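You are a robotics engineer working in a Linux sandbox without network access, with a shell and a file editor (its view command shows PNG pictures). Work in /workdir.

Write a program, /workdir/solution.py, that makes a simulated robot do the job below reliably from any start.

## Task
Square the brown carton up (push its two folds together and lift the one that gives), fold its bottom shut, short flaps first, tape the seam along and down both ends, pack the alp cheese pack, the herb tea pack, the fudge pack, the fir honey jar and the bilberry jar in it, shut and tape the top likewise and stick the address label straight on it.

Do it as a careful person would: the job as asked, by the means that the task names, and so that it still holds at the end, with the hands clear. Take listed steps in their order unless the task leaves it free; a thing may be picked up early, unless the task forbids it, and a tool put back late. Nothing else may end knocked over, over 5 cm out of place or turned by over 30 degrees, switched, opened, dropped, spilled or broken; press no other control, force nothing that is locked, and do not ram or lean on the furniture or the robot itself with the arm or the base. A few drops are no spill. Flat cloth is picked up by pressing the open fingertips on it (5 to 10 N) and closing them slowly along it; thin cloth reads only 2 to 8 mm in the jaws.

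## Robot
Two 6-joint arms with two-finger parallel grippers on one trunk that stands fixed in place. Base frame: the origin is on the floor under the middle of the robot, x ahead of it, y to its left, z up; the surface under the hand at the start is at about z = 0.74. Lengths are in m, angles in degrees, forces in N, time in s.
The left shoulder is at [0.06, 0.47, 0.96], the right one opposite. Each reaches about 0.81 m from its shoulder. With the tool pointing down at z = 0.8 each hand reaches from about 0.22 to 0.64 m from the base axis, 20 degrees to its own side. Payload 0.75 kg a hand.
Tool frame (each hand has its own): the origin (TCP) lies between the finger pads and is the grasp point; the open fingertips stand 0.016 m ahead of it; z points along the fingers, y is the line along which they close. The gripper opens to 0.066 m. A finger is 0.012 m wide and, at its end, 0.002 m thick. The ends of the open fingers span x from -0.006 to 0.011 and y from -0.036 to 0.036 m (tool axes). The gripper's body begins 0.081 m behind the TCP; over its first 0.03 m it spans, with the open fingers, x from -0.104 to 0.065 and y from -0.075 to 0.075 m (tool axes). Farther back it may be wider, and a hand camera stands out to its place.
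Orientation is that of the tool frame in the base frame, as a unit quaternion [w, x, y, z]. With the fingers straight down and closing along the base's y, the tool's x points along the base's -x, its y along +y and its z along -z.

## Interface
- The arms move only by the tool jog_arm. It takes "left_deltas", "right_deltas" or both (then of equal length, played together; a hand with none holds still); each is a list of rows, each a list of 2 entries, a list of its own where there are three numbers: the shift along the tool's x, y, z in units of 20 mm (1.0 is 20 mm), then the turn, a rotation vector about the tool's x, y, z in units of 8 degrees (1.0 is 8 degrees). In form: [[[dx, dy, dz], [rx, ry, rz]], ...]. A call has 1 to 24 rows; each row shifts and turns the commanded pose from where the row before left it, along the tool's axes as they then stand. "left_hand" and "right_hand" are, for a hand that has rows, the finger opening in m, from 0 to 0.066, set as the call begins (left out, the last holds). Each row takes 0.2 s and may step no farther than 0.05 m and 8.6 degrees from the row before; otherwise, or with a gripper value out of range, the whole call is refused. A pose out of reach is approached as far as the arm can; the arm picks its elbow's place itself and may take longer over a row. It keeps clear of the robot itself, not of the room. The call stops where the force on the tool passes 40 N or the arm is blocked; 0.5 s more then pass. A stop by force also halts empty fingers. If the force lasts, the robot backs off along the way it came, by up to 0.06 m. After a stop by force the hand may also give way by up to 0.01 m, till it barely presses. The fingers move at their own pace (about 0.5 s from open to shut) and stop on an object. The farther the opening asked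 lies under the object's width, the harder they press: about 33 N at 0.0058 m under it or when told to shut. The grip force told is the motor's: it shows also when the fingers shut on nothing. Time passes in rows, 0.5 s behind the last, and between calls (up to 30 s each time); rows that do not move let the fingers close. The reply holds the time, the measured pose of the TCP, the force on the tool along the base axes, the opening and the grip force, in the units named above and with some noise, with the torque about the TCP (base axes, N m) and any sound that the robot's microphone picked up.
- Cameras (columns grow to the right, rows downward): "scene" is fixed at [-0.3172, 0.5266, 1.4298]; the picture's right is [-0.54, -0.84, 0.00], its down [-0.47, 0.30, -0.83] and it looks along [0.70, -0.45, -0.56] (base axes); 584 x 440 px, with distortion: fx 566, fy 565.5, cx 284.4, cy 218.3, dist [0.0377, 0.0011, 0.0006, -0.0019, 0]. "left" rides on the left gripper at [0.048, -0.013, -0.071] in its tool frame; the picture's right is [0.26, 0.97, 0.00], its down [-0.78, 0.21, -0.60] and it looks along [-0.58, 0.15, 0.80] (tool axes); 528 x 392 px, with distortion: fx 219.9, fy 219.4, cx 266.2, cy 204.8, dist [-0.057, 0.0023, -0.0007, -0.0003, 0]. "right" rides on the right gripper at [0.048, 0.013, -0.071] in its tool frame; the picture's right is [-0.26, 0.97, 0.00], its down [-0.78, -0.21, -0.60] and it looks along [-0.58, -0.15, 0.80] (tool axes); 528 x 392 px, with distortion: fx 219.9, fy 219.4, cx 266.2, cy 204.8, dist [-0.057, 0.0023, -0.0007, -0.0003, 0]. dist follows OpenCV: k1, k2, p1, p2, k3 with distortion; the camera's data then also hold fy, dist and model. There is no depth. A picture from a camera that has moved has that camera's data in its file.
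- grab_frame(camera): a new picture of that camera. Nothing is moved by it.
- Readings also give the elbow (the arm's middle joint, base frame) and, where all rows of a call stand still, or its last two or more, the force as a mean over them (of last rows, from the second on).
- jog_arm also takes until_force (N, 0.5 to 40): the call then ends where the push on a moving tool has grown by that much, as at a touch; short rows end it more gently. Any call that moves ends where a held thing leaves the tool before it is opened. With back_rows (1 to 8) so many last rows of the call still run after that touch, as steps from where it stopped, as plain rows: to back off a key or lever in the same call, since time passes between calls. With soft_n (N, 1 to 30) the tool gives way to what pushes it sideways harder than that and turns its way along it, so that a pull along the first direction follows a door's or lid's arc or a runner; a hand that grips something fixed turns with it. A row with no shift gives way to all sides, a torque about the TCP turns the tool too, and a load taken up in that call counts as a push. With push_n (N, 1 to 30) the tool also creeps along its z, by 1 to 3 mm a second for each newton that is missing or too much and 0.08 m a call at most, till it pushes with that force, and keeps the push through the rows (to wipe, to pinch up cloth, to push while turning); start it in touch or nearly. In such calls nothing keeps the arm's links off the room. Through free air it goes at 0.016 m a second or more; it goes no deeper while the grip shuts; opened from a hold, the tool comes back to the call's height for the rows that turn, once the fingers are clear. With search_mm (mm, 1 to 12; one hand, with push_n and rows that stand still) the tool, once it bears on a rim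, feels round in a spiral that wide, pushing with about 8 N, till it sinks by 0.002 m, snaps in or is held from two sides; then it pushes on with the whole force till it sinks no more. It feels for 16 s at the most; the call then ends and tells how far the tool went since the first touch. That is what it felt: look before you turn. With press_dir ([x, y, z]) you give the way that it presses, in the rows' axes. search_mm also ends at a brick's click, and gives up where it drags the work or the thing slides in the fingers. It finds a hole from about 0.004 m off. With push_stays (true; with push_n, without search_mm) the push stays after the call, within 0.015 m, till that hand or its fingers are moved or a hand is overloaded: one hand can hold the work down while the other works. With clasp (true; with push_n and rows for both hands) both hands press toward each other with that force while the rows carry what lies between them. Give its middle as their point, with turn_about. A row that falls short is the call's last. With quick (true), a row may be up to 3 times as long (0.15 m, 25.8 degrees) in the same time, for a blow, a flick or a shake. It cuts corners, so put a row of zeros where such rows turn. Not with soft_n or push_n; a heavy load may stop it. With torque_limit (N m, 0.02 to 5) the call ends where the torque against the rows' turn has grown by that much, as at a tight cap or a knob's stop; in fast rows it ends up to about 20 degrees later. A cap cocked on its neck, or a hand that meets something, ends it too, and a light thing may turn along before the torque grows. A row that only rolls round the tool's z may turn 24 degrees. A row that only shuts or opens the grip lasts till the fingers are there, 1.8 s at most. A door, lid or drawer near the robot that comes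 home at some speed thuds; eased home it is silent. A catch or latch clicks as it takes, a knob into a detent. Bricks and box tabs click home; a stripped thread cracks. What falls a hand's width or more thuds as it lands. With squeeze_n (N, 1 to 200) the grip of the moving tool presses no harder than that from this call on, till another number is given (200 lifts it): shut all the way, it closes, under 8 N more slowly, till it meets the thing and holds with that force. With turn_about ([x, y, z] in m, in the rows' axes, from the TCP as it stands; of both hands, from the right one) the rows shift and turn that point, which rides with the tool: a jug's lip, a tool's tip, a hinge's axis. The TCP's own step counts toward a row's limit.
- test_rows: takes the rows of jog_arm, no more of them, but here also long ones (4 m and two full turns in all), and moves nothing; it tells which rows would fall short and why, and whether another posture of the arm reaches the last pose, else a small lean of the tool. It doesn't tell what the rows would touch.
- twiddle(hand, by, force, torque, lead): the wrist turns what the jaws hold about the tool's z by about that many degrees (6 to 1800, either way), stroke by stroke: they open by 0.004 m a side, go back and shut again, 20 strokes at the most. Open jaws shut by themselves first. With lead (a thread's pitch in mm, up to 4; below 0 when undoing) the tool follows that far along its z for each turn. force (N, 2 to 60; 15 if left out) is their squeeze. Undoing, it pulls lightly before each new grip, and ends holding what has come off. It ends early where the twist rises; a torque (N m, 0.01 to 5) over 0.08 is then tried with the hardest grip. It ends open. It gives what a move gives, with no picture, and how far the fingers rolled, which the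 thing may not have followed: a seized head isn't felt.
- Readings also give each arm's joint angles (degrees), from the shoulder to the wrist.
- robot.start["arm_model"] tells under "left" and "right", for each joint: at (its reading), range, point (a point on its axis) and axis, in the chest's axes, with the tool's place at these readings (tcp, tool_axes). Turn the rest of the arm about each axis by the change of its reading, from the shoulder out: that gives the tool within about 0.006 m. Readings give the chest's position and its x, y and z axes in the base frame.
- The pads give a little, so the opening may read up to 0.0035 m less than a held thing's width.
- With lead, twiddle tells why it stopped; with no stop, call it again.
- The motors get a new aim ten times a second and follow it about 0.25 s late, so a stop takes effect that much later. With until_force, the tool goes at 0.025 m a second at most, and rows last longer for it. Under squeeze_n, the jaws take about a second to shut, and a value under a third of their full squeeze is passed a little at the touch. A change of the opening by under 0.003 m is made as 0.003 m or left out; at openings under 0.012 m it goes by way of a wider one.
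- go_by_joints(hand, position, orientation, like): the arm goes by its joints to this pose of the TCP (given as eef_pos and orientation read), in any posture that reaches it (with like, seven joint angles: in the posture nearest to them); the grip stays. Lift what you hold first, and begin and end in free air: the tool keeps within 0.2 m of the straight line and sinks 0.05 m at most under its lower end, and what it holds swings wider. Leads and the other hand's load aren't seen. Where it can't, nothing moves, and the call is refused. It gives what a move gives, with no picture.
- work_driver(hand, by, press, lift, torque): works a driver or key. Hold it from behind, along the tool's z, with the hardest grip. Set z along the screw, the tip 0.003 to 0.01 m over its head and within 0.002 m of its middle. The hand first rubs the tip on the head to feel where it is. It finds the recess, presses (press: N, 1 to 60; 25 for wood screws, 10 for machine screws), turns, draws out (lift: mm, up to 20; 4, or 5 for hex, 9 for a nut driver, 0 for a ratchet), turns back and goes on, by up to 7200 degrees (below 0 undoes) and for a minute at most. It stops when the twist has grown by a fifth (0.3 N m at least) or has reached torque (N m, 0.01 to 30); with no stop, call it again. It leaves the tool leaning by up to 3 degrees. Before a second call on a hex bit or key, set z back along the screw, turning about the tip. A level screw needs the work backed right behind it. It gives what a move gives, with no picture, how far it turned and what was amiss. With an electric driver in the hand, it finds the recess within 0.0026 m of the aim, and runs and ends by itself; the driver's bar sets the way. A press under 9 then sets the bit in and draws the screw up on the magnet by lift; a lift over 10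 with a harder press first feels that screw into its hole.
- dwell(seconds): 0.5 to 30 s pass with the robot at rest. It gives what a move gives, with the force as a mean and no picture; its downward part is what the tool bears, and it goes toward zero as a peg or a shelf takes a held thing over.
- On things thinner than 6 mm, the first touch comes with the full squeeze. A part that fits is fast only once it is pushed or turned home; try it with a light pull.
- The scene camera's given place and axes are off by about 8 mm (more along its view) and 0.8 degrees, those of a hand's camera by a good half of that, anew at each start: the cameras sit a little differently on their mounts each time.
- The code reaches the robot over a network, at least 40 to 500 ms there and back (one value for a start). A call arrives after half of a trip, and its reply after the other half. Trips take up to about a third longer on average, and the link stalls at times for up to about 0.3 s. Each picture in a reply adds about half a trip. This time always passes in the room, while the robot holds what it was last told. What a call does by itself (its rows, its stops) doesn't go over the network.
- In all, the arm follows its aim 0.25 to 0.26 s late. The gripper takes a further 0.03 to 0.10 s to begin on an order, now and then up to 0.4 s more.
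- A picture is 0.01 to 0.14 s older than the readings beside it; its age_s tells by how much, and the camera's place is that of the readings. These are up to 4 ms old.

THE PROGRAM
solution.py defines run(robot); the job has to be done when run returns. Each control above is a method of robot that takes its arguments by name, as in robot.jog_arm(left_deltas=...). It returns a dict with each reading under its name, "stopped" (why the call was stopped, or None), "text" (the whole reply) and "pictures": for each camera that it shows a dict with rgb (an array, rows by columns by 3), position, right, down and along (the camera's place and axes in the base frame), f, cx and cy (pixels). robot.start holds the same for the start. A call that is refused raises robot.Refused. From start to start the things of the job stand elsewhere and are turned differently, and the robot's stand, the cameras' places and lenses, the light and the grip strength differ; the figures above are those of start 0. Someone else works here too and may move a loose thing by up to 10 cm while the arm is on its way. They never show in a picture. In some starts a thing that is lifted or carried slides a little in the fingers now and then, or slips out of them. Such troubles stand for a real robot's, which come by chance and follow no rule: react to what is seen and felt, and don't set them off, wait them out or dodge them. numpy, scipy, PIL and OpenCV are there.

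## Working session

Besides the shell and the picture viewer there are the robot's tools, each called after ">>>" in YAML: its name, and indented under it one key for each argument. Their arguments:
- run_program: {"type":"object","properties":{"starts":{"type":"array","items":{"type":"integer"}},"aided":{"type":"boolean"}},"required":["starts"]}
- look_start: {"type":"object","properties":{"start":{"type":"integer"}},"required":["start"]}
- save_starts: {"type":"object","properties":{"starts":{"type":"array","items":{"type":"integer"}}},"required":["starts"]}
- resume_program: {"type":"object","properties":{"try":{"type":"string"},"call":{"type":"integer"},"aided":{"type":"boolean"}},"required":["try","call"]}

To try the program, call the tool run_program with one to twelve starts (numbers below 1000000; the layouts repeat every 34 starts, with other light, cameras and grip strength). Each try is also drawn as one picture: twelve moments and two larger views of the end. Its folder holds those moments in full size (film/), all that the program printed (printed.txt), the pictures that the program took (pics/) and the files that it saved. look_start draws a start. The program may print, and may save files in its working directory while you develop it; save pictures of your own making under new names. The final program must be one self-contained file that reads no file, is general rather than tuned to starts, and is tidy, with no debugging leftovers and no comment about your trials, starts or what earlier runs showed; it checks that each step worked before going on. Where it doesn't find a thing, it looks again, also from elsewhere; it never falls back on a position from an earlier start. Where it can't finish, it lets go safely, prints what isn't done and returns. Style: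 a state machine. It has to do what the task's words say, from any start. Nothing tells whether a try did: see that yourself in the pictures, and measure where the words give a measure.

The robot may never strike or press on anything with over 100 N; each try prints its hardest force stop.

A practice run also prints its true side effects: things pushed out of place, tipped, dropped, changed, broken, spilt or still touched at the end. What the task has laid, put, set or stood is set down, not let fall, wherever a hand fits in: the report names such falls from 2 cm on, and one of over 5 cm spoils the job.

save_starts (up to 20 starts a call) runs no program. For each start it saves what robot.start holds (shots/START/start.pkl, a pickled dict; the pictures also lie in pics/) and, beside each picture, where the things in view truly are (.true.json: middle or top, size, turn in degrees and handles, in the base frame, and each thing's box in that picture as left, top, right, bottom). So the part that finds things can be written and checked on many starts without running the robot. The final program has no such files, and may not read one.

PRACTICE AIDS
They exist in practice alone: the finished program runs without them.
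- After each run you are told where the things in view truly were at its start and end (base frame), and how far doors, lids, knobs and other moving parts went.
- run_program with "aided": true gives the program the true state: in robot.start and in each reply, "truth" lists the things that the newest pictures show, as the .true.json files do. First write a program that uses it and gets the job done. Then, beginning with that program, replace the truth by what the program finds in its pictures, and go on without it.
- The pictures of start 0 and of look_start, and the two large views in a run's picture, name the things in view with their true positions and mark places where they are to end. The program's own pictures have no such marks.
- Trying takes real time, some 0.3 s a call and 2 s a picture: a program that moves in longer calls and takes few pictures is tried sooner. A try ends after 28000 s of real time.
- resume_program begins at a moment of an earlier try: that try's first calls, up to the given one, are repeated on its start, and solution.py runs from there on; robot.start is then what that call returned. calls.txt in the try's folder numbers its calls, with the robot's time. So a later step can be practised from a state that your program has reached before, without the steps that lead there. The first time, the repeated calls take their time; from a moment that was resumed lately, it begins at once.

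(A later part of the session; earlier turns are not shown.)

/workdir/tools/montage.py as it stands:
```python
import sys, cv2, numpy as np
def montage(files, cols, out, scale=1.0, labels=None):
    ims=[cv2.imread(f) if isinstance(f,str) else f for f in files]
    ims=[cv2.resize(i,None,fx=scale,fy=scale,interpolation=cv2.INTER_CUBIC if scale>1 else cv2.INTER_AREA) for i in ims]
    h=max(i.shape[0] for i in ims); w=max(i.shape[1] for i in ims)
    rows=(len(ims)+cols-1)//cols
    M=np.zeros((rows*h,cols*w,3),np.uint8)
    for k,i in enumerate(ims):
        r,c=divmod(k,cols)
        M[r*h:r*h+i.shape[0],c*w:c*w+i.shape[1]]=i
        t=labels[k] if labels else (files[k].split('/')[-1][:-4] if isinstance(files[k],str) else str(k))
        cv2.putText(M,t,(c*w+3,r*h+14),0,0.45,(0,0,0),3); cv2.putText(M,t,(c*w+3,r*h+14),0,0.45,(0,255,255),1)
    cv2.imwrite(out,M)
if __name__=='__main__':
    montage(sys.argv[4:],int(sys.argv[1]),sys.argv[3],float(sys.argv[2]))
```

View /workdir/tmp/m.png

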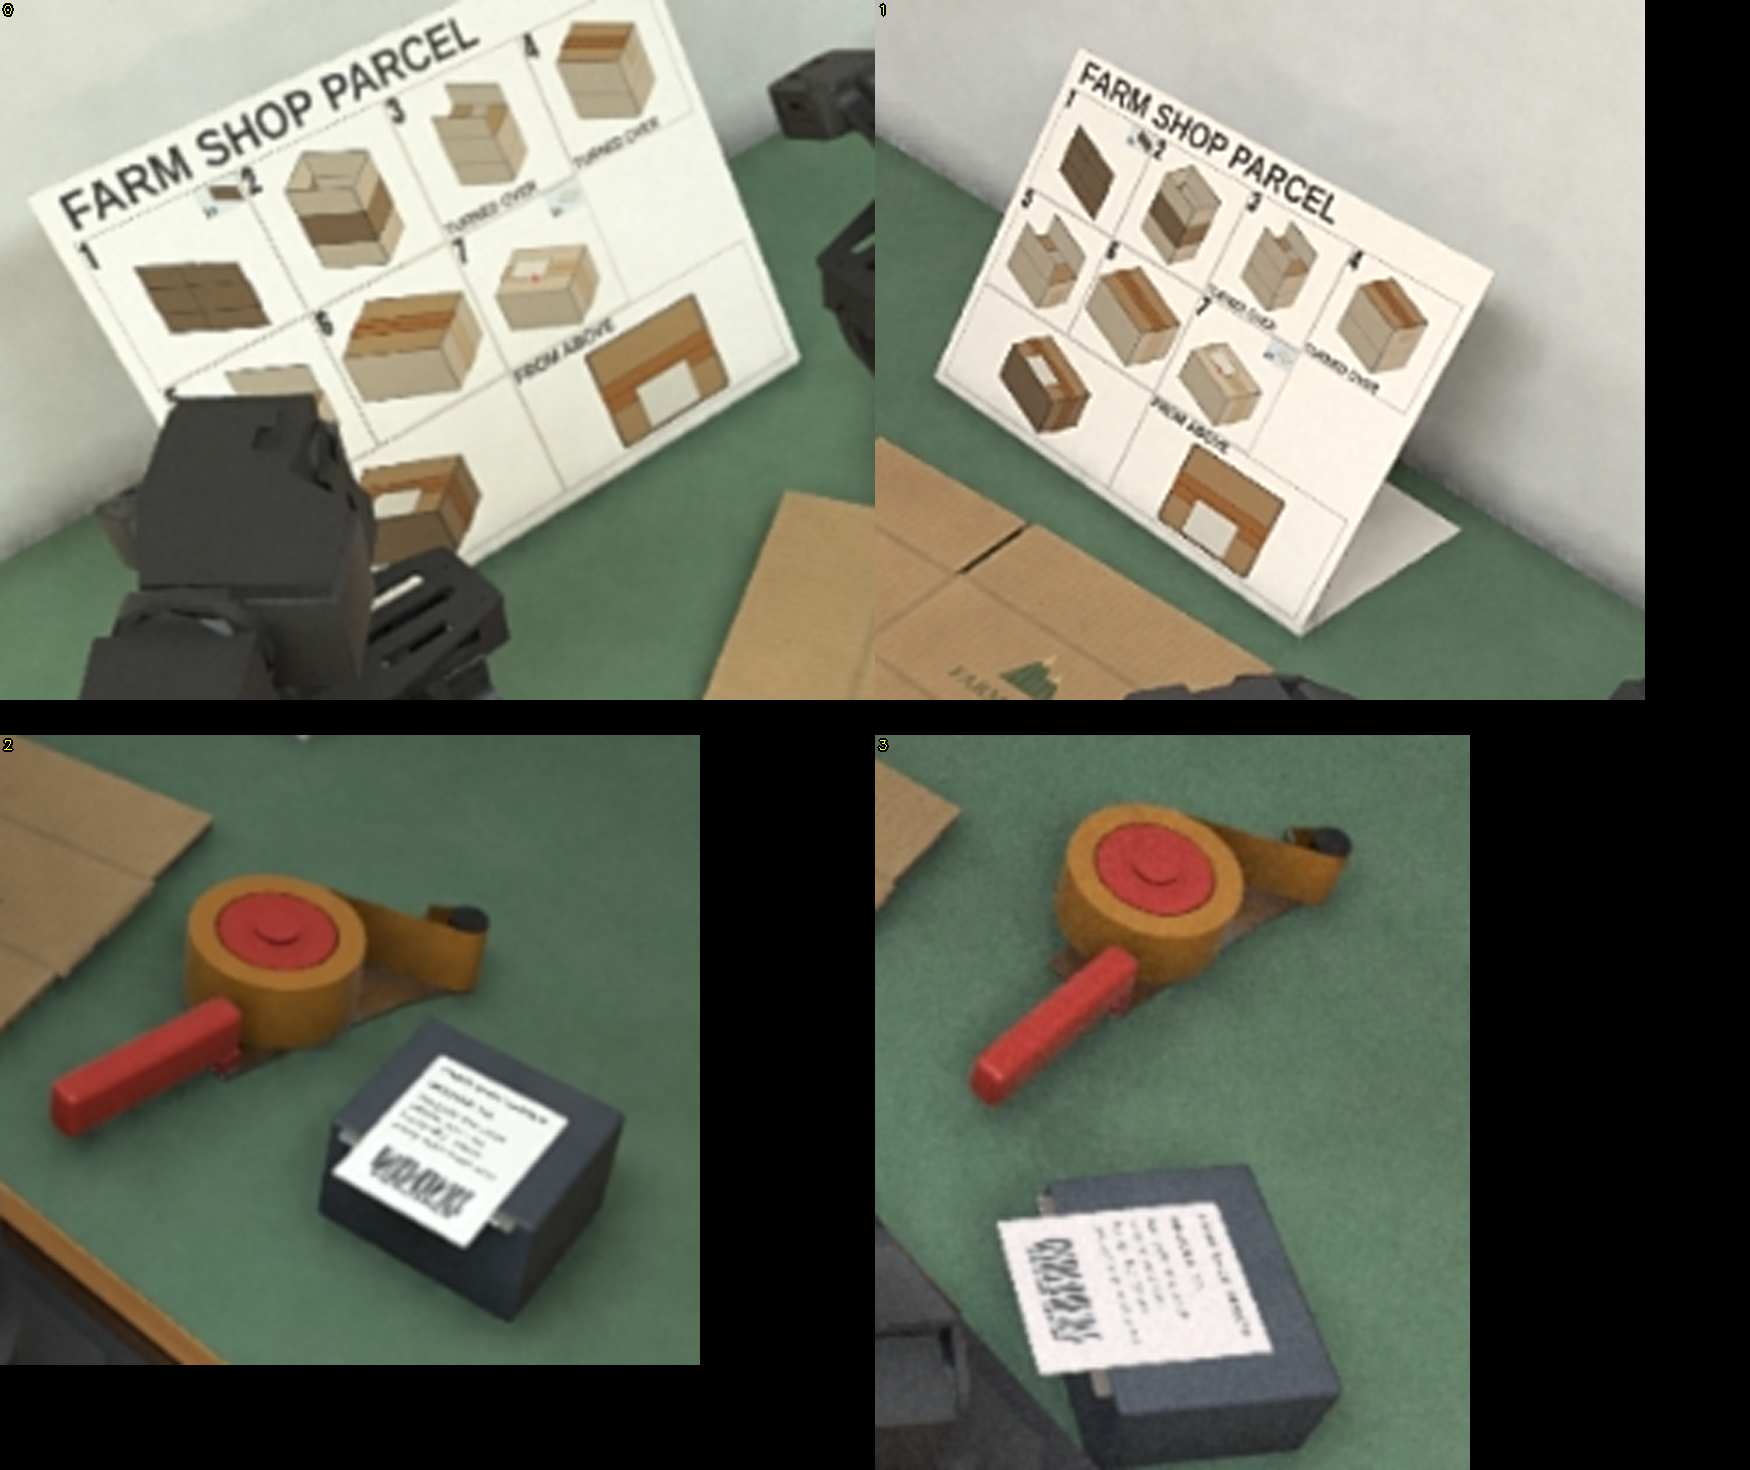

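```bash
cd /workdir; cat > solution.py <<'E'
import numpy as np, time, os, sys
def run(robot):
    print(os.getcwd(), [m for m in dir(robot) if not m.startswith('_')])
    print(robot.start.keys())
    for t in robot.start.get('truth',[]): print(t)
    t=time.time()
    r=robot.jog_arm(left_deltas=[[[0,0,0],[0,0,0]]]*2)
    print(time.time()-t, r.keys(), r['text'], list(r.get('pictures',{})))
    for i in range(4):
        t=time.time()
        r=robot.jog_arm(left_deltas=[[[0,0,0],[0,0,0]]]*2)
        print(time.time()-t, r['time'], r['left_eef_pos'], r['left_orientation'], r['right_eef_pos'])
    for d in ([-1,0,0],[1,0,0],[0,1,0],[0,-1,0],[0,0,1],[0,0,-1]):
        t=time.time()
        r=robot.jog_arm(left_deltas=[[d,[0,0,0]]]*5)
        print(time.time()-t, r['time'], r['left_eef_pos'], r['left_orientation'], r['left_contact_force'])
        r=robot.jog_arm(left_deltas=[[[0,0,0],[0,0,0]]]*2)
        print(time.time()-t, r['time'], r['left_eef_pos'], r['left_orientation'], r['left_contact_force'])
    print(r['text'])
    t=time.time()
    r=robot.grab_frame(camera='left')
    print(time.time()-t, r.keys(), r['text'])
    r=robot.test_rows(left_deltas=[[[-30,0,0],[0,0,0]]])
    print(r)
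    r=robot.dwell(seconds=0.5); print(r)
E
```

```text
(no output)
```

>>> run_program:
  starts: [1]
  aided: true

```text
start 1: the program ran to its end; ended at 26 s after 20 calls; force stops 0; side effects: none; picture: runs/003_start1/film.png
truly, at the start (base frame, m): brown carton middle [0.418, 0.085, 0.742], turned -90.0 degrees; alp cheese pack middle [0.353, 0.302, 0.761], turned 19.0 degrees; brown carton inside top [0.368, 0.085, 0.828], turned -90.0 degrees; herb tea pack middle [0.52, 0.42, 0.762], turned -135.0 degrees; fudge pack middle [0.486, 0.273, 0.756], turned 155.0 degrees; fir honey jar middle [0.382, 0.494, 0.764], turned -117.0 degrees; bilberry jar middle [0.268, 0.436, 0.764], turned 41.0 degrees; address label middle [0.393, -0.45, 0.815], turned -90.0 degrees; brown carton back bottom flap middle [0.319, -0.085, 0.752], turned to 0.0 degrees (shut 90.0, open 0.0); brown carton back wall middle [0.418, -0.085, 0.752], turned to 178.0 degrees (shut 90.0, open 0.0); brown carton front bottom flap middle [0.319, 0.085, 0.742], turned to 0.0 degrees (shut 90.0, open 0.0); brown carton left bottom flap middle [0.323, 0.12, 0.749], turned to 0.0 degrees (shut 90.0, open 0.0); brown carton left wall middle [0.418, 0.12, 0.749], turned to 2.0 degrees (shut 90.0, open 0.0); brown carton back top flap middle [0.517, -0.085, 0.752], turned to 0.0 degrees (shut 90.0, open 0.0); brown carton front top flap middle [0.517, 0.085, 0.742], turned to 0.0 degrees (shut 90.0, open 0.0); brown carton left top flap middle [0.513, 0.12, 0.749], turned to 0.0 degrees (shut 90.0, open 0.0)
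truly, at the end (base frame, m): brown carton middle [0.418, 0.085, 0.742], turned -90.0 degrees; alp cheese pack middle [0.353, 0.302, 0.761], turned 19.0 degrees; brown carton inside top [0.368, 0.085, 0.828], turned -90.0 degrees; herb tea pack middle [0.52, 0.42, 0.762], turned -135.0 degrees; fudge pack middle [0.486, 0.273, 0.756], turned 155.0 degrees; fir honey jar middle [0.382, 0.494, 0.764], turned -117.0 degrees; bilberry jar middle [0.268, 0.436, 0.764], turned 41.0 degrees; address label middle [0.393, -0.45, 0.815], turned -90.0 degrees; brown carton back bottom flap middle [0.319, -0.085, 0.752], turned to 0.0 degrees (shut 90.0, open 0.0); brown carton back wall middle [0.418, -0.085, 0.752], turned to 178.0 degrees (shut 90.0, open 0.0); brown carton front bottom flap middle [0.319, 0.085, 0.742], turned to 0.0 degrees (shut 90.0, open 0.0); brown carton left bottom flap middle [0.323, 0.12, 0.749], turned to 0.0 degrees (shut 90.0, open 0.0); brown carton left wall middle [0.418, 0.12, 0.749], turned to 2.0 degrees (shut 90.0, open 0.0); brown carton back top flap middle [0.517, -0.085, 0.752], turned to 0.0 degrees (shut 90.0, open 0.0); brown carton front top flap middle [0.517, 0.085, 0.742], turned to 0.0 degrees (shut 90.0, open 0.0); brown carton left top flap middle [0.513, 0.12, 0.749], turned to 0.0 degrees (shut 90.0, open 0.0)
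truly, parts that move: brown carton back bottom flap turns from 90 (shut) to 0 (open) degrees: 0 at the start, 0 to 0 on the way, 0 at the end; brown carton back wall turns from 90 (shut) to 0 (open) degrees: 178 at the start, 178 to 178 on the way, 178 at the end; brown carton front bottom flap turns from 90 (shut) to 0 (open) degrees: 0 at the start, 0 to 0 on the way, 0 at the end; brown carton left bottom flap turns from 90 (shut) to 0 (open) degrees: 0 at the start, 0 to 0 on the way, 0 at the end; brown carton left wall turns from 90 (shut) to 0 (open) degrees: 2 at the start, 2 to 2 on the way, 2 at the end; brown carton back top flap turns from 90 (shut) to 0 (open) degrees: 0 at the start, 0 to 0 on the way, 0 at the end; brown carton front top flap turns from 90 (shut) to 0 (open) degrees: 0 at the start, 0 to 0 on the way, 0 at the end; brown carton left top flap turns from 90 (shut) to 0 (open) degrees: 0 at the start, 0 to 0 on the way, 0 at the end
085, 0.828], 'size': [0.228, 0.158], 'yaw': -90.0}, {'name': 'herb tea pack', 'centre': [0.52, 0.42, 0.762], 'size': [0.09, 0.05, 0.045], 'yaw': -135.0, 'tilt': 0, 'foot_top_z': [0.74, 0.785]}, {'name': 'fudge pack', 'centre': [0.486, 0.273, 0.756], 'size': [0.08, 0.048, 0.032], 'yaw': 155.0, 'tilt': 0, 'foot_top_z': [0.74, 0.772]}, {'name': 'fir honey jar', 'centre': [0.382, 0.494, 0.764], 'size': [0.052, 0.052, 0.049], 'yaw': -117.0, 'tilt': 0, 'foot_top_z': [0.74, 0.789]}, {'name': 'bilberry jar', 'centre': [0.268, 0.436, 0.764], 'size': [0.052, 0.052, 0.049], 'yaw': 41.0, 'tilt': 0, 'foot_top_z': [0.74, 0.789]}, {'name': 'address label', 'centre': [0.393, -0.45, 0.815], 'size': [0.076, 0.114, 0.0], 'yaw': -90.0, 'tilt': 0, 'foot_top_z': [0.814, 0.816]}, {'name': 'brown carton back bottom flap', 'centre': [0.319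, -0.085, 0.752], 'handles': [[0.284, -0.124, 0.752]], 'moves': 'turns', 'axis': [0.0, -1.0, 0.0], 'pivot': [0.362, -0.085, 0.752], 'now': 0.0, 'shut_open': [90.0, 0.0]}, {'name': 'brown carton back wall', 'centre': [0.418, -0.085, 0.752], 'moves': 'turns', 'axis': [-1.0, 0.0, 0.0], 'pivot': [0.418, -0.205, 0.75], 'now': 178.0, 'shut_open': [90.0, 0.0]}, {'name': 'brown carton front bottom flap', 'centre': [0.319, 0.085, 0.742], 'handles': [[0.284, 0.124, 0.742]], 'moves': 'turns', 'axis': [0.0, 1.0, 0.0], 'pivot': [0.362, 0.085, 0.742], 'now': 0.0, 'shut_open': [90.0, 0.0]}, {'name': 'brown carton left bottom flap', 'centre': [0.323, 0.12, 0.749], 'handles': [[0.288, 0.093, 0.75]], 'moves': 'turns', 'axis': [0.0, -1.0, 0.03], 'pivot': [0.366, 0.12, 0.749], 'now': 0.0, 'shut_open': [90.0, 0.0]}, {'name': 'brown carton left wall', 'centre': [0.418, 0.12, 0.749], 'moves': 'turns', 'axis': [-1.0, 0.0, 0.0], 'pivot': [0.418, 0.035, 0.75], 'now': 2.0, 'shut_open': [90.0, 0.0]}, {'name': 'brown carton back top flap', 'centre': [0.517, -0.085, 0.752], 'handles': [[0.552, -0.085, 0.752]], 'moves': 'turns', 'axis': [0.0, 1.0, 0.0], 'pivot': [0.474, -0.085, 0.752], 'now': 0.0, 'shut_open': [90.0, 0.0]}, {'name': 'brown carton front top flap', 'centre': [0.517, 0.085, 0.742], 'handles': [[0.552, 0.085, 0.742]], 'moves': 'turns', 'axis': [0.0, -1.0, 0.0], 'pivot': [0.474, 0.085, 0.742], 'now': 0.0, 'shut_open': [90.0, 0.0]}, {'name': 'brown carton left top flap', 'centre': [0.513, 0.12, 0.749], 'handles': [[0.548, 0.12, 0.749]], 'moves': 'turns', 'axis': [0.0, 1.0, -0.03], 'pivot': [0.47, 0.12, 0.749], 'now': 0.0, 'shut_open': [90.0, 0.0]}], 'pictures': {}}
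```

```bash
cd /workdir; ls -R runs/003_start1 | head -40; cut -c1-400 runs/003_start1/printed.txt | grep -v "^{'name"; cat runs/003_start1/calls.txt | head -30
```

```text
runs/003_start1:
calls.txt
film
film.png
pics
printed.txt
solution.py

runs/003_start1/film:
00_0s.png
01_0s.png
02_6s.png
03_6s.png
04_12s.png
05_12s.png
06_18s.png
07_18s.png
08_24s.png
09_24s.png
10_26s.png
11_26s.png

runs/003_start1/pics:
000_left.json
000_left.png
000_right.json
000_right.png
000_scene.json
000_scene.png
022_left.json
022_left.png
/workdir/runs/003_start1 ['Refused', 'start']
dict_keys(['stopped', 'text', 'time', 'left_eef_pos', 'left_orientation', 'left_contact_force', 'left_moment', 'left_finger_gap', 'left_finger_force', 'left_joint angles', 'left_elbow', 'right_eef_pos', 'right_orientation', 'right_contact_force', 'right_moment', 'right_finger_gap', 'right_finger_force', 'right_joint angles', 'right_elbow', 'chest position', 'chest axes', 'truth', 'pictures', 'arm_
0.8520524501800537 dict_keys(['stopped', 'text', 'time', 'left_eef_pos', 'left_orientation', 'left_contact_force', 'left_mean force', 'left_moment', 'left_finger_gap', 'left_finger_force', 'left_joint angles', 'left_elbow', 'right_eef_pos', 'right_orientation', 'right_contact_force', 'right_mean force', 'right_moment', 'right_finger_gap', 'right_finger_force', 'right_joint angles', 'right_elbow', 
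left_eef_pos: [0.3448, 0.3736, 1.0231]
left_orientation: [-0.004, 0.0, 1.0, 0.001]
left_contact_force: [-0.8, 1.7, -0.9]
left_mean force: [-1.09, 0.38, -0.24]
left_moment: [0.01, -0.04, -0.01]
left_finger_gap: 0.066
left_finger_force: 0.0
left_joint angles: [18.6, -10.2, 0.0, 108.4, 0.1, 82.3, 18.6]
left_elbow: [0.0649, 0.4681, 1.2661]
right_eef_pos: [0.354, -0.0061, 0.9733]
right_orientation: [-0.004, -0.001, 1.0, -0.008]
right_contact_force: [3.7, 6.0, 2.4]
right_mean force: [3.65, 6.05, 2.31]
right_moment: [-0.07, 0.06, -0.02]
right_finger_gap: 0.066
right_finger_force: 0.1
right_joint angles: [57.6, 45.8, 0.0, 35.3, 0.0, 100.0, 57.5]
right_elbow: [0.1969, -0.2529, 1.1259]
left joints allow a turn about the tool's z of: [190.0, -150.0]
chest position: [-0.0002, 0.0, 0.96]
chest axes: [[1.0, 0.0, 0.0], [0.0, 1.0, 0.0], [0.0, 0.0, 1.0]] []
0.8259599208831787 2.3 [0.3449, 0.3736, 1.0232] [-0.004, 0.0, 1.0, 0.001] [0.3539, -0.0062, 0.9731]
0.822227954864502 3.5 [0.3449, 0.3735, 1.0232] [-0.004, 0.0, 1.0, 0.001] [0.3539, -0.0063, 0.973]
0.8545436859130859 4.8 [0.345, 0.3735, 1.0233] [-0.004, 0.0, 1.0, 0.001] [0.3539, -0.0063, 0.9729]
0.8070738315582275 6.0 [0.345, 0.3735, 1.0233] [-0.004, 0.0, 1.0, 0.001] [0.3539, -0.0063, 0.9733]
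1.563180923461914 7.8 [0.4425, 0.3726, 1.0223] [-0.004, 0.0, 1.0, 0.0] [-3.6, 1.1, -2.7]
2.301161766052246 9.0 [0.4433, 0.3726, 1.0223] [-0.004, 0.0, 1.0, 0.0] [-4.9, 1.2, -2.2]
1.1236014366149902 10.8 [0.3492, 0.374, 1.0188] [-0.013, -0.001, 1.0, 0.003] [4.7, -0.5, 1.3]
1.9511504173278809 12.0 [0.3485, 0.3739, 1.0186] [-0.014, 0.0, 1.0, 0.003] [3.9, -0.1, 1.6]
1.4344642162322998 13.8 [0.347, 0.472, 1.0184] [-0.013, 0.001, 1.0, -0.001] [4.0, 0.1, 1.1]
2.1992075443267822 15.1 [0.3469, 0.4731, 1.0187] [-0.013, 0.0, 1.0, -0.001] [2.9, 0.8, 0.1]
1.187049388885498 16.9 [0.3449, 0.3775, 1.025] [-0.003, -0.001, 1.0, 0.0] [-3.4, 1.5, -2.0]
1.9691150188446045 18.1 [0.345, 0.3761, 1.0253] [-0.002, 0.0, 1.0, 0.0] [-3.3, 1.1, -1.8]
1.6803100109100342 19.9 [0.3458, 0.3737, 0.9283] [0.001, -0.001, 1.0, -0.001] [0.1, -0.1, 1.9]
2.498054027557373 21.2 [0.3457, 0.3737, 0.9271] [0.001, 0.0, 1.0, -0.001] [-0.1, 0.2, 1.5]
1.2205517292022705 23.0 [0.3437, 0.3741, 1.0141] [-0.016, 0.0, 1.0, 0.004] [0.6, -1.1, -2.0]
1.9213802814483643 24.2 [0.3439, 0.3738, 1.0151] [-0.016, 0.0, 1.0, 0.004] [1.0, -0.5, -2.0]
time: 24.2
left_eef_pos: [0.3439, 0.3738, 1.0151]
left_orientation: [-0.016, 0.0, 1.0, 0.004]
left_contact_force: [1.0, -0.5, -2.0]
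left_mean force: [0.7, -0.6, -2.6]
left_moment: [-0.02, -0.12, 0.02]
left_finger_gap: 0.066
left_finger_force: 0.0
left_joint angles: [18.6, -9.2, 0.0, 109.0, 0.1, 82.2, 18.5]
left_elbow: [0.0698, 0.467, 1.2663]
right_eef_pos: [0.3539, -0.0066, 0.9737]
right_orientation: [-0.005, 0.0, 1.0, -0.009]
right_contact_force: [1.5, 1.2, -0.2]
right_mean force: [1.32, 1.92, 0.65]
right_moment: [-0.01, 0.04, -0.02]
right_finger_gap: 0.066
right_finger_force: 0.0
right_joint angles: [57.6, 45.7, 0.0, 35.4, 0.0, 100.0, 57.5]
right_elbow: [0.1971, -0.2541, 1.1269]
left joints allow a turn about the tool's z of: [190.0, -150.0]
chest position: [-0.0002, 0.0, 0.96]
chest axes: [[1.0, 0.0, 0.0], [0.0, 1.0, 0.0], [0.0, 0.0, 1.0]]
1.1576132774353027 dict_keys(['stopped', 'text', 'taken', 'truth', 'pictures']) taken
{'stopped': None, 'text': 'left hand would fall short: row 1 (row 1: the arm is stretched; short by 0.348 m and 0.0 degrees; no clear posture reaches the last pose from here)', 'left hand would fall short': 'row 1 (row 1: the arm is stretched; short by 0.348 m and 0.0 degrees; no clear posture reaches the last pose from here)', 'truth': [{'name': 'brown carton', 'centre': [0.418, 0.085, 0.742], 's
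{'stopped': None, 'text': 'time: 26.3\nleft_eef_pos: [0.3439, 0.3738, 1.0158]\nleft_orientation: [-0.016, 0.0, 1.0, 0.004]\nleft_contact_force: [1.3, 0.0, -1.7]\nleft_mean force: [0.99, -0.69, -2.39]\nleft_moment: [0.02, -0.08, -0.02]\nleft_finger_gap: 0.066\nleft_finger_force: 0.1\nleft_joint angles: [18.6, -9.3, 0.0, 108.9, 0.1, 82.2, 18.5]\nleft_elbow: [0.0698, 0.467, 1.2663]\nright_eef_pos: [0
1 1.1 s jog_arm
2 2.3 s jog_arm
3 3.5 s jog_arm
4 4.8 s jog_arm
5 6.0 s jog_arm
6 7.8 s jog_arm
7 9.0 s jog_arm
8 10.8 s jog_arm
9 12.0 s jog_arm
10 13.8 s jog_arm
11 15.1 s jog_arm
12 16.9 s jog_arm
13 18.1 s jog_arm
14 19.9 s jog_arm
15 21.2 s jog_arm
16 23.0 s jog_arm
17 24.2 s jog_arm
18 24.5 s grab_frame
19 24.9 s test_rows
20 26.3 s dwell
```

```bash
cd /workdir; mkdir -p src exp; cat > src/xlib.py <<'E'
import numpy as np, time, pickle, cv2, json
from scipy.spatial.transform import Rotation as Rot
np.set_printoptions(precision=4, suppress=True, linewidth=200)
A=lambda *v: np.array(v,float)
def unit(v): v=np.asarray(v,float); return v/np.linalg.norm(v)
def rot(axis,deg): return Rot.from_rotvec(unit(axis)*np.radians(deg)).as_matrix()
X,Y,Z=np.eye(3)
def frame(z,y):
    z=unit(z); y=np.asarray(y,float); y=unit(y-z*(y@z)); return np.column_stack([np.cross(y,z),y,z])
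def frame_x(z,x):
    z=unit(z); x=np.asarray(x,float); x=unit(x-z*(x@z)); return np.column_stack([x,np.cross(z,x),z])
def quatR(q): return Rot.from_quat([q[1],q[2],q[3],q[0]]).as_matrix()
def Rquat(R): q=Rot.from_matrix(R).as_quat(); return [float(q[3]),float(q[0]),float(q[1]),float(q[2])]
DOWN=frame(-Z,Y)
class Bot:
    def __init__(s,robot):
        s.robot=robot; s.r=robot.start; s.n=0; s.log=[]; s.cmd={}
        s.truth={}
        s.take(robot.start)
        for h in('left','right'): s.sync(h)
    def take(s,r):
        if 'left_eef_pos' in r: s.r=r
        for t in r.get('truth',[]): s.truth[t['name']]=t
        return r
    def pose(s,h): return A(*s.r[h+'_eef_pos']),quatR(s.r[h+'_orientation'])
    def sync(s,h): s.cmd[h]=s.pose(h)
    def force(s,h): return A(*s.r.get(h+'_mean force',s.r[h+'_contact_force']))
    def show(s,tag='',hands=('left','right')):
        o=f"[{s.n}] t={s.r['time']} {tag}"
        for h in hands:
            p,R=s.pose(h); pc,Rc=s.cmd[h]
            o+=f"\n   {h[0]} p={p} e={(p-pc)*1000}mm {np.degrees(Rot.from_matrix(R@Rc.T).as_rotvec()).round(1)} F={s.force(h)} gap={s.r[h+'_finger_gap']} {s.r[h+'_finger_force']} q={s.r[h+'_joint angles']}"
        if s.r['stopped']: o+='\n   STOP '+str(s.r['stopped'])
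        if 'sound' in s.r['text']: o+='\n   '+[l for l in s.r['text'].split('\n') if 'sound' in l][0]
        print(o)
    def parts(s):
        print('   ',' '.join(f"{n[13:].replace(' flap','').replace('bottom','B').replace('top','T')}={t['now']:.0f}" for n,t in sorted(s.truth.items()) if 'now' in t), {k:s.truth['brown carton'][k] for k in('centre','yaw','tilt')} if 'brown carton' in s.truth else '')
    def pic(s,*cams):
        out=[]
        for c in cams:
            r=s.take(s.robot.grab_frame(camera=c)); s.n+=1
            out.append(r['pictures'][c])
            s.log.append(dict(n=s.n,cam=c,pic=r['pictures'][c],truth=r.get('truth'),read={k:v for k,v in s.r.items() if k not in('pictures','truth')}))
        return out[0] if len(out)==1 else out
    def save(s): pickle.dump(s.log,open('log.pkl','wb'))
    def path(s,way,step=0.03,turn=8.0,hold=0,**kw):
        """way: {hand:[(p,R),...]} equal lengths"""
        hs=list(way); seq={h:[] for h in hs}; cur={h:s.cmd[h] for h in hs}
        for k in range(len(way[hs[0]])):
            n=1
            for h in hs:
                p,R=way[h][k]; p0,R0=cur[h]
                n=max(n,int(np.ceil(np.linalg.norm(p-p0)/step-1e-6)),int(np.ceil(np.degrees(Rot.from_matrix(R@R0.T).magnitude())/turn-1e-6)))
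            for h in hs:
                p,R=way[h][k]; p0,R0=cur[h]; w=Rot.from_matrix(R@R0.T).as_rotvec()
                seq[h]+=[(p0+(p-p0)*i/n,Rot.from_rotvec(w*i/n).as_matrix()@R0) for i in range(1,n+1)]
                cur[h]=(p,R)
        for h in hs: seq[h]+=[cur[h]]*hold
        N=len(seq[hs[0]])
        for a in range(0,N,24):
            args=dict(kw)
            for h in hs:
                rows=[]; p0,R0=s.cmd[h]
                for p,R in seq[h][a:a+24]:
                    rows.append([(R0.T@(p-p0)/0.02).tolist(),(np.degrees(Rot.from_matrix(R0.T@R).as_rotvec())/8).tolist()]); p0,R0=p,R
                args[h+'_deltas']=rows; s.cmd[h]=(p0,R0)
            s.take(s.robot.jog_arm(**args)); s.n+=1
            if s.r['stopped']:
                print('stopped:',s.r['stopped'])
                for h in hs: s.sync(h)
                return False
        return True
    def go(s,h,p,R=None,gap=None,**kw):
        if gap is not None: kw[h+'_hand']=gap
        return s.path({h:[(A(*p),s.cmd[h][1] if R is None else R)]},**kw)
    def by(s,h,d,**kw): return s.go(h,s.cmd[h][0]+A(*d),**kw)
    def grip(s,h,gap,**kw): return s.go(h,s.cmd[h][0],gap=gap,hold=3,**kw)
    def both(s,l,r,**kw): return s.path({'left':[l],'right':[r]},**kw)
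    def fix(s,h,p,R,n=1):
        for i in range(n):
            pm,Rm=s.pose(h); pc,Rc=s.cmd[h]
            s.go(h,pc+p-pm,R@Rm.T@Rc,hold=1)
    def joints(s,h,p,R,like=None):
        kw={} if like is None else dict(like=list(like))
        s.take(s.robot.go_by_joints(hand=h,position=[float(v) for v in p],orientation=Rquat(R),**kw)); s.n+=1
        s.cmd[h]=(A(*p),R)
CAM={'left':(A(0.048,-0.013,-0.071),A(0.26,0.97,0),A(-0.78,0.21,-0.60),A(-0.58,0.15,0.80)),
     'right':(A(0.048,0.013,-0.071),A(-0.26,0.97,0),A(-0.78,-0.21,-0.60),A(-0.58,-0.15,0.80))}
def look_pose(h,eye,target,up):
    """tool pose so that the camera at eye looks at target, with the picture's up along `up`"""
    a=unit(A(*target)-A(*eye)); d=-A(*up); d=unit(d-a*(d@a)); r=np.cross(d,a)
    c,cr,cd,ca=CAM[h]; M=Rot.from_matrix(np.column_stack([unit(cr),unit(cd),unit(ca)])).as_matrix()
    R=np.column_stack([r,d,a])@M.T
    return A(*eye)-R@c,R
E
cat > tools/mk.sh <<'E'
#!/bin/bash
cd /workdir; cat src/xlib.py "$@" > solution.py
E
chmod +x tools/mk.sh
cat > exp/e1.py <<'E'
def run(robot):
    b=Bot(robot)
    G=A(0.432,-0.293,0.769)
    b.both((A(0.35,0.35,1.03),DOWN),(A(0.40,-0.29,1.0),DOWN)); b.show(); b.pic('right','left','scene')
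    for eye,t,up in [((0.44,-0.29,1.0),(0.45,-0.29,0.77),-X),((0.52,-0.29,0.92),(0.55,-0.29,0.77),-X),((0.50,-0.42,0.90),(0.55,-0.29,0.77),-X),((0.53,-0.20,0.90),(0.56,-0.29,0.77),-X),
                     ((0.33,-0.29,0.92),(0.38,-0.29,0.77),-X),((0.36,-0.45,0.98),(0.39,-0.45,0.8),-X),((0.29,-0.45,0.93),(0.39,-0.45,0.8),-X),((0.40,-0.08,0.98),(0.42,-0.08,0.75),-X)]:
        p,R=look_pose('right',eye,t,up)
        b.go('right',p,R,hold=1); b.show('',['right']); b.pic('right')
    for n,t in b.truth.items(): print(t)
    b.save()
E
tools/mk.sh exp/e1.py
```

```text
(no output)
```

>>> run_program:
  starts: [1]
  aided: true

```text
start 1: the program ran to its end; ended at 26 s after 20 calls; force stops 1, the hardest at 44 N; side effects: none; picture: runs/004_start1/film.png
truly, at the start (base frame, m): brown carton middle [0.418, 0.085, 0.742], turned -90.0 degrees; alp cheese pack middle [0.353, 0.302, 0.761], turned 19.0 degrees; brown carton inside top [0.368, 0.085, 0.828], turned -90.0 degrees; herb tea pack middle [0.52, 0.42, 0.762], turned -135.0 degrees; fudge pack middle [0.486, 0.273, 0.756], turned 155.0 degrees; fir honey jar middle [0.382, 0.494, 0.764], turned -117.0 degrees; bilberry jar middle [0.268, 0.436, 0.764], turned 41.0 degrees; address label middle [0.393, -0.45, 0.815], turned -90.0 degrees; brown carton back bottom flap middle [0.319, -0.085, 0.752], turned to 0.0 degrees (shut 90.0, open 0.0); brown carton back wall middle [0.418, -0.085, 0.752], turned to 178.0 degrees (shut 90.0, open 0.0); brown carton front bottom flap middle [0.319, 0.085, 0.742], turned to 0.0 degrees (shut 90.0, open 0.0); brown carton left bottom flap middle [0.323, 0.12, 0.749], turned to 0.0 degrees (shut 90.0, open 0.0); brown carton left wall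 middle [0.418, 0.12, 0.749], turned to 2.0 degrees (shut 90.0, open 0.0); brown carton back top flap middle [0.517, -0.085, 0.752], turned to 0.0 degrees (shut 90.0, open 0.0); brown carton front top flap middle [0.517, 0.085, 0.742], turned to 0.0 degrees (shut 90.0, open 0.0); brown carton left top flap middle [0.513, 0.12, 0.749], turned to 0.0 degrees (shut 90.0, open 0.0)
truly, at the end (base frame, m): brown carton middle [0.418, 0.085, 0.742], turned -90.0 degrees; alp cheese pack middle [0.353, 0.302, 0.761], turned 19.0 degrees; brown carton inside top [0.368, 0.085, 0.828], turned -90.0 degrees; herb tea pack middle [0.52, 0.42, 0.762], turned -135.0 degrees; fudge pack middle [0.486, 0.273, 0.756], turned 155.0 degrees; fir honey jar middle [0.382, 0.494, 0.764], turned -117.0 degrees; bilberry jar middle [0.268, 0.436, 0.764], turned 41.0 degrees; address label middle [0.429, -0.556, 0.815], turned -74.0 degrees; brown carton back wall middle [0.418, -0.085, 0.752], turned to 178.0 degrees (shut 90.0, open 0.0); brown carton back bottom flap middle [0.319, -0.085, 0.752], turned to 0.0 degrees (shut 90.0, open 0.0); brown carton back top flap middle [0.517, -0.085, 0.752], turned to 0.0 degrees (shut 90.0, open 0.0); brown carton front bottom flap middle [0.319, 0.085, 0.742], turned to 0.0 degrees (shut 90.0, open 0.0); red tape gun middle [0.432, -0.293, 0.769], turned 5.0 degrees; brown carton left wall middle [0.418, 0.12, 0.749], turned to 2.0 degrees (shut 90.0, open 0.0); brown carton front top flap middle [0.517, 0.085, 0.742], turned to 0.0 degrees (shut 90.0, open 0.0); brown carton left bottom flap middle [0.323, 0.12, 0.749], turned to 0.0 degrees (shut 90.0, open 0.0)
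truly, parts that move: brown carton back bottom flap turns from 90 (shut) to 0 (open) degrees: 0 at the start, 0 to 0 on the way, 0 at the end; brown carton back wall turns from 90 (shut) to 0 (open) degrees: 178 at the start, 178 to 178 on the way, 178 at the end; brown carton front bottom flap turns from 90 (shut) to 0 (open) degrees: 0 at the start, 0 to 0 on the way, 0 at the end; brown carton left bottom flap turns from 90 (shut) to 0 (open) degrees: 0 at the start, 0 to 0 on the way, 0 at the end; brown carton left wall turns from 90 (shut) to 0 (open) degrees: 2 at the start, 2 to 2 on the way, 2 at the end; brown carton back top flap turns from 90 (shut) to 0 (open) degrees: 0 at the start, 0 to 0 on the way, 0 at the end; brown carton front top flap turns from 90 (shut) to 0 (open) degrees: 0 at the start, 0 to 0 on the way, 0 at the end; brown carton left top flap turns from 90 (shut) to 0 (open) degrees: 0 at the start, 0 to 0 on the way, 0 at the end
 [0.362, -0.085, 0.752], 'now': 0.0, 'shut_open': [90.0, 0.0]}
{'name': 'brown carton back wall', 'centre': [0.418, -0.085, 0.752], 'moves': 'turns', 'axis': [-1.0, 0.0, 0.0], 'pivot': [0.418, -0.205, 0.75], 'now': 178.0, 'shut_open': [90.0, 0.0]}
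{'name': 'brown carton front bottom flap', 'centre': [0.319, 0.085, 0.742], 'handles': [[0.284, 0.124, 0.742]], 'moves': 'turns', 'axis': [0.0, 1.0, 0.0], 'pivot': [0.362, 0.085, 0.742], 'now': 0.0, 'shut_open': [90.0, 0.0]}
{'name': 'brown carton left bottom flap', 'centre': [0.323, 0.12, 0.749], 'handles': [[0.288, 0.093, 0.75]], 'moves': 'turns', 'axis': [0.0, -1.0, 0.03], 'pivot': [0.366, 0.12, 0.749], 'now': 0.0, 'shut_open': [90.0, 0.0]}
{'name': 'brown carton left wall', 'centre': [0.418, 0.12, 0.749], 'moves': 'turns', 'axis': [-1.0, 0.0, 0.0], 'pivot': [0.418, 0.035, 0.75], 'now': 2.0, 'shut_open': [90.0, 0.0]}
{'name': 'brown carton back top flap', 'centre': [0.517, -0.085, 0.752], 'handles': [[0.552, -0.085, 0.752]], 'moves': 'turns', 'axis': [0.0, 1.0, 0.0], 'pivot': [0.474, -0.085, 0.752], 'now': 0.0, 'shut_open': [90.0, 0.0]}
{'name': 'brown carton front top flap', 'centre': [0.517, 0.085, 0.742], 'handles': [[0.552, 0.085, 0.742]], 'moves': 'turns', 'axis': [0.0, -1.0, 0.0], 'pivot': [0.474, 0.085, 0.742], 'now': 0.0, 'shut_open': [90.0, 0.0]}
{'name': 'brown carton left top flap', 'centre': [0.513, 0.12, 0.749], 'handles': [[0.548, 0.12, 0.749]], 'moves': 'turns', 'axis': [0.0, 1.0, -0.03], 'pivot': [0.47, 0.12, 0.749], 'now': 0.0, 'shut_open': [90.0, 0.0]}
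{'name': 'red tape gun', 'centre': [0.432, -0.293, 0.769], 'size': [0.307, 0.125, 0.058], 'yaw': 5.0, 'tilt': 0, 'foot_top_z': [0.74, 0.798], 'handles': [[0.34, -0.318, 0.769]]}
{'name': 'label feeder', 'centre': [0.454, -0.549, 0.777], 'size': [0.12, 0.118, 0.075], 'yaw': -74.0, 'tilt': 0, 'foot_top_z': [0.74, 0.815]}
{'name': 'brown carton right wall', 'centre': [0.418, -0.12, 0.745], 'moves': 'turns', 'axis': [-1.0, 0.0, 0.0], 'pivot': [0.418, -0.035, 0.743], 'now': 2.0, 'shut_open': [90.0, 0.0]}
{'name': 'brown carton right bottom flap', 'centre': [0.323, -0.12, 0.745], 'handles': [[0.288, -0.093, 0.744]], 'moves': 'turns', 'axis': [0.0, 1.0, -0.03], 'pivot': [0.366, -0.12, 0.745], 'now': -0.0, 'shut_open': [90.0, 0.0]}
{'name': 'brown carton right top flap', 'centre': [0.513, -0.12, 0.745], 'handles': [[0.548, -0.12, 0.745]], 'moves': 'turns', 'axis': [0.0, -1.0, 0.03], 'pivot': [0.47, -0.12, 0.745], 'now': -0.0, 'shut_open': [90.0, 0.0]}
```

```bash
cd /workdir; grep -v "^{'name" runs/004_start1/printed.txt | cut -c1-250; python3 tools/montage.py 3 1.15 tmp/m.png $(ls runs/004_start1/pics/*_right.png | tail -9)
```

```text
[1] t=2.7 
   l p=[0.3479 0.3509 1.031 ] e=[-2.1  0.9  1. ]mm [-0.2 -0.2  0.2] F=[-2.6  1.3 -2.2] gap=0.066 0.0 q=[22.5, -8.8, 0.0, 105.4, 0.1, 83.2, 22.7]
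   r p=[ 0.4008 -0.289   0.9959] e=[ 0.8  1.  -4.1]mm [ 0.2  0.9 -0.2] F=[5.  2.6 0.7] gap=0.066 0.0 q=[27.6, 6.5, 0.0, 94.1, 0.6, 80.0, 27.7]
[5] t=6.1 
   r p=[ 0.4394 -0.2894  0.9167] e=[-1.7828  0.9594  3.3745]mm [ 0.8 -0.1 -0.2] F=[-6.  -3.2 -1.6] gap=0.066 0.1 q=[19.9, 38.3, 0.0, 66.4, 12.3, 107.2, 5.2]
[7] t=8.7 
   r p=[ 0.5334 -0.2858  0.8371] e=[-1.0593  4.5594  2.5681]mm [ 1.   0.4 -0.1] F=[-6.4 -1.4  0. ] gap=0.066 0.0 q=[18.0, 60.9, 0.0, 36.1, 8.9, 107.3, 3.6]
[9] t=11.3 
   r p=[ 0.5195 -0.3577  0.8315] e=[-0.7455  2.9555 -8.6472]mm [ 0.9  1.  -0.1] F=[ 5.8  0.2 -1.3] gap=0.066 0.1 q=[-2.3, 51.1, 0.0, 67.2, 40.8, 92.9, -35.7]
[11] t=14.2 
   r p=[ 0.5359 -0.2807  0.8361] e=[ -7.7135 -31.6762   6.2808]mm [24.2 -1.2 -0.1] F=[-7.  -3.1  0.2] gap=0.066 0.0 q=[21.6, 69.8, 0.0, 19.0, 0.3, 118.1, 9.7]
[13] t=17.1 
   r p=[ 0.3458 -0.3173  0.8156] e=[ -9.1487 -26.9406 -21.3853]mm [23.8 -0.6 -0. ] F=[ 3.8  1.2 -1.9] gap=0.066 0.1 q=[12.5, 20.7, 0.0, 119.2, 31.0, 58.0, -27.2]
[15] t=19.8 
   r p=[ 0.3657 -0.4596  0.8239] e=[ -5.9962  -9.2406 -70.2101]mm [27.2 -2.5  2.2] F=[-11.8  23.3  25. ] gap=0.0603 0.0 q=[-9.9, 26.7, 0.0, 109.0, 18.8, 76.1, -43.6]
stopped: stopped in row 2 (right hand): the force on the tool passed its limit at 44 N (the readings are from after the stop); the commanded pose is now the measured one
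[17] t=21.4 
   r p=[ 0.3662 -0.46    0.8243] e=[0. 0. 0.]mm [0. 0. 0.] F=[-5.1  6.4 15.8] gap=0.0631 0.0 q=[-10.8, 24.0, 0.0, 112.4, 20.8, 71.5, -45.5]
   STOP stopped in row 2 (right hand): the force on the tool passed its limit at 44 N (the readings are from after the stop); the commanded pose is now the measured one
[19] t=25.3 
   r p=[ 0.3988 -0.0845  0.8846] e=[-6.1325 -4.1406 -8.8579]mm [-0.8  3.1  1.4] F=[-4.6 -3.6  0.2] gap=0.0594 0.1 q=[40.8, 67.3, 0.0, 17.5, 24.4, 121.6, 32.6]
```

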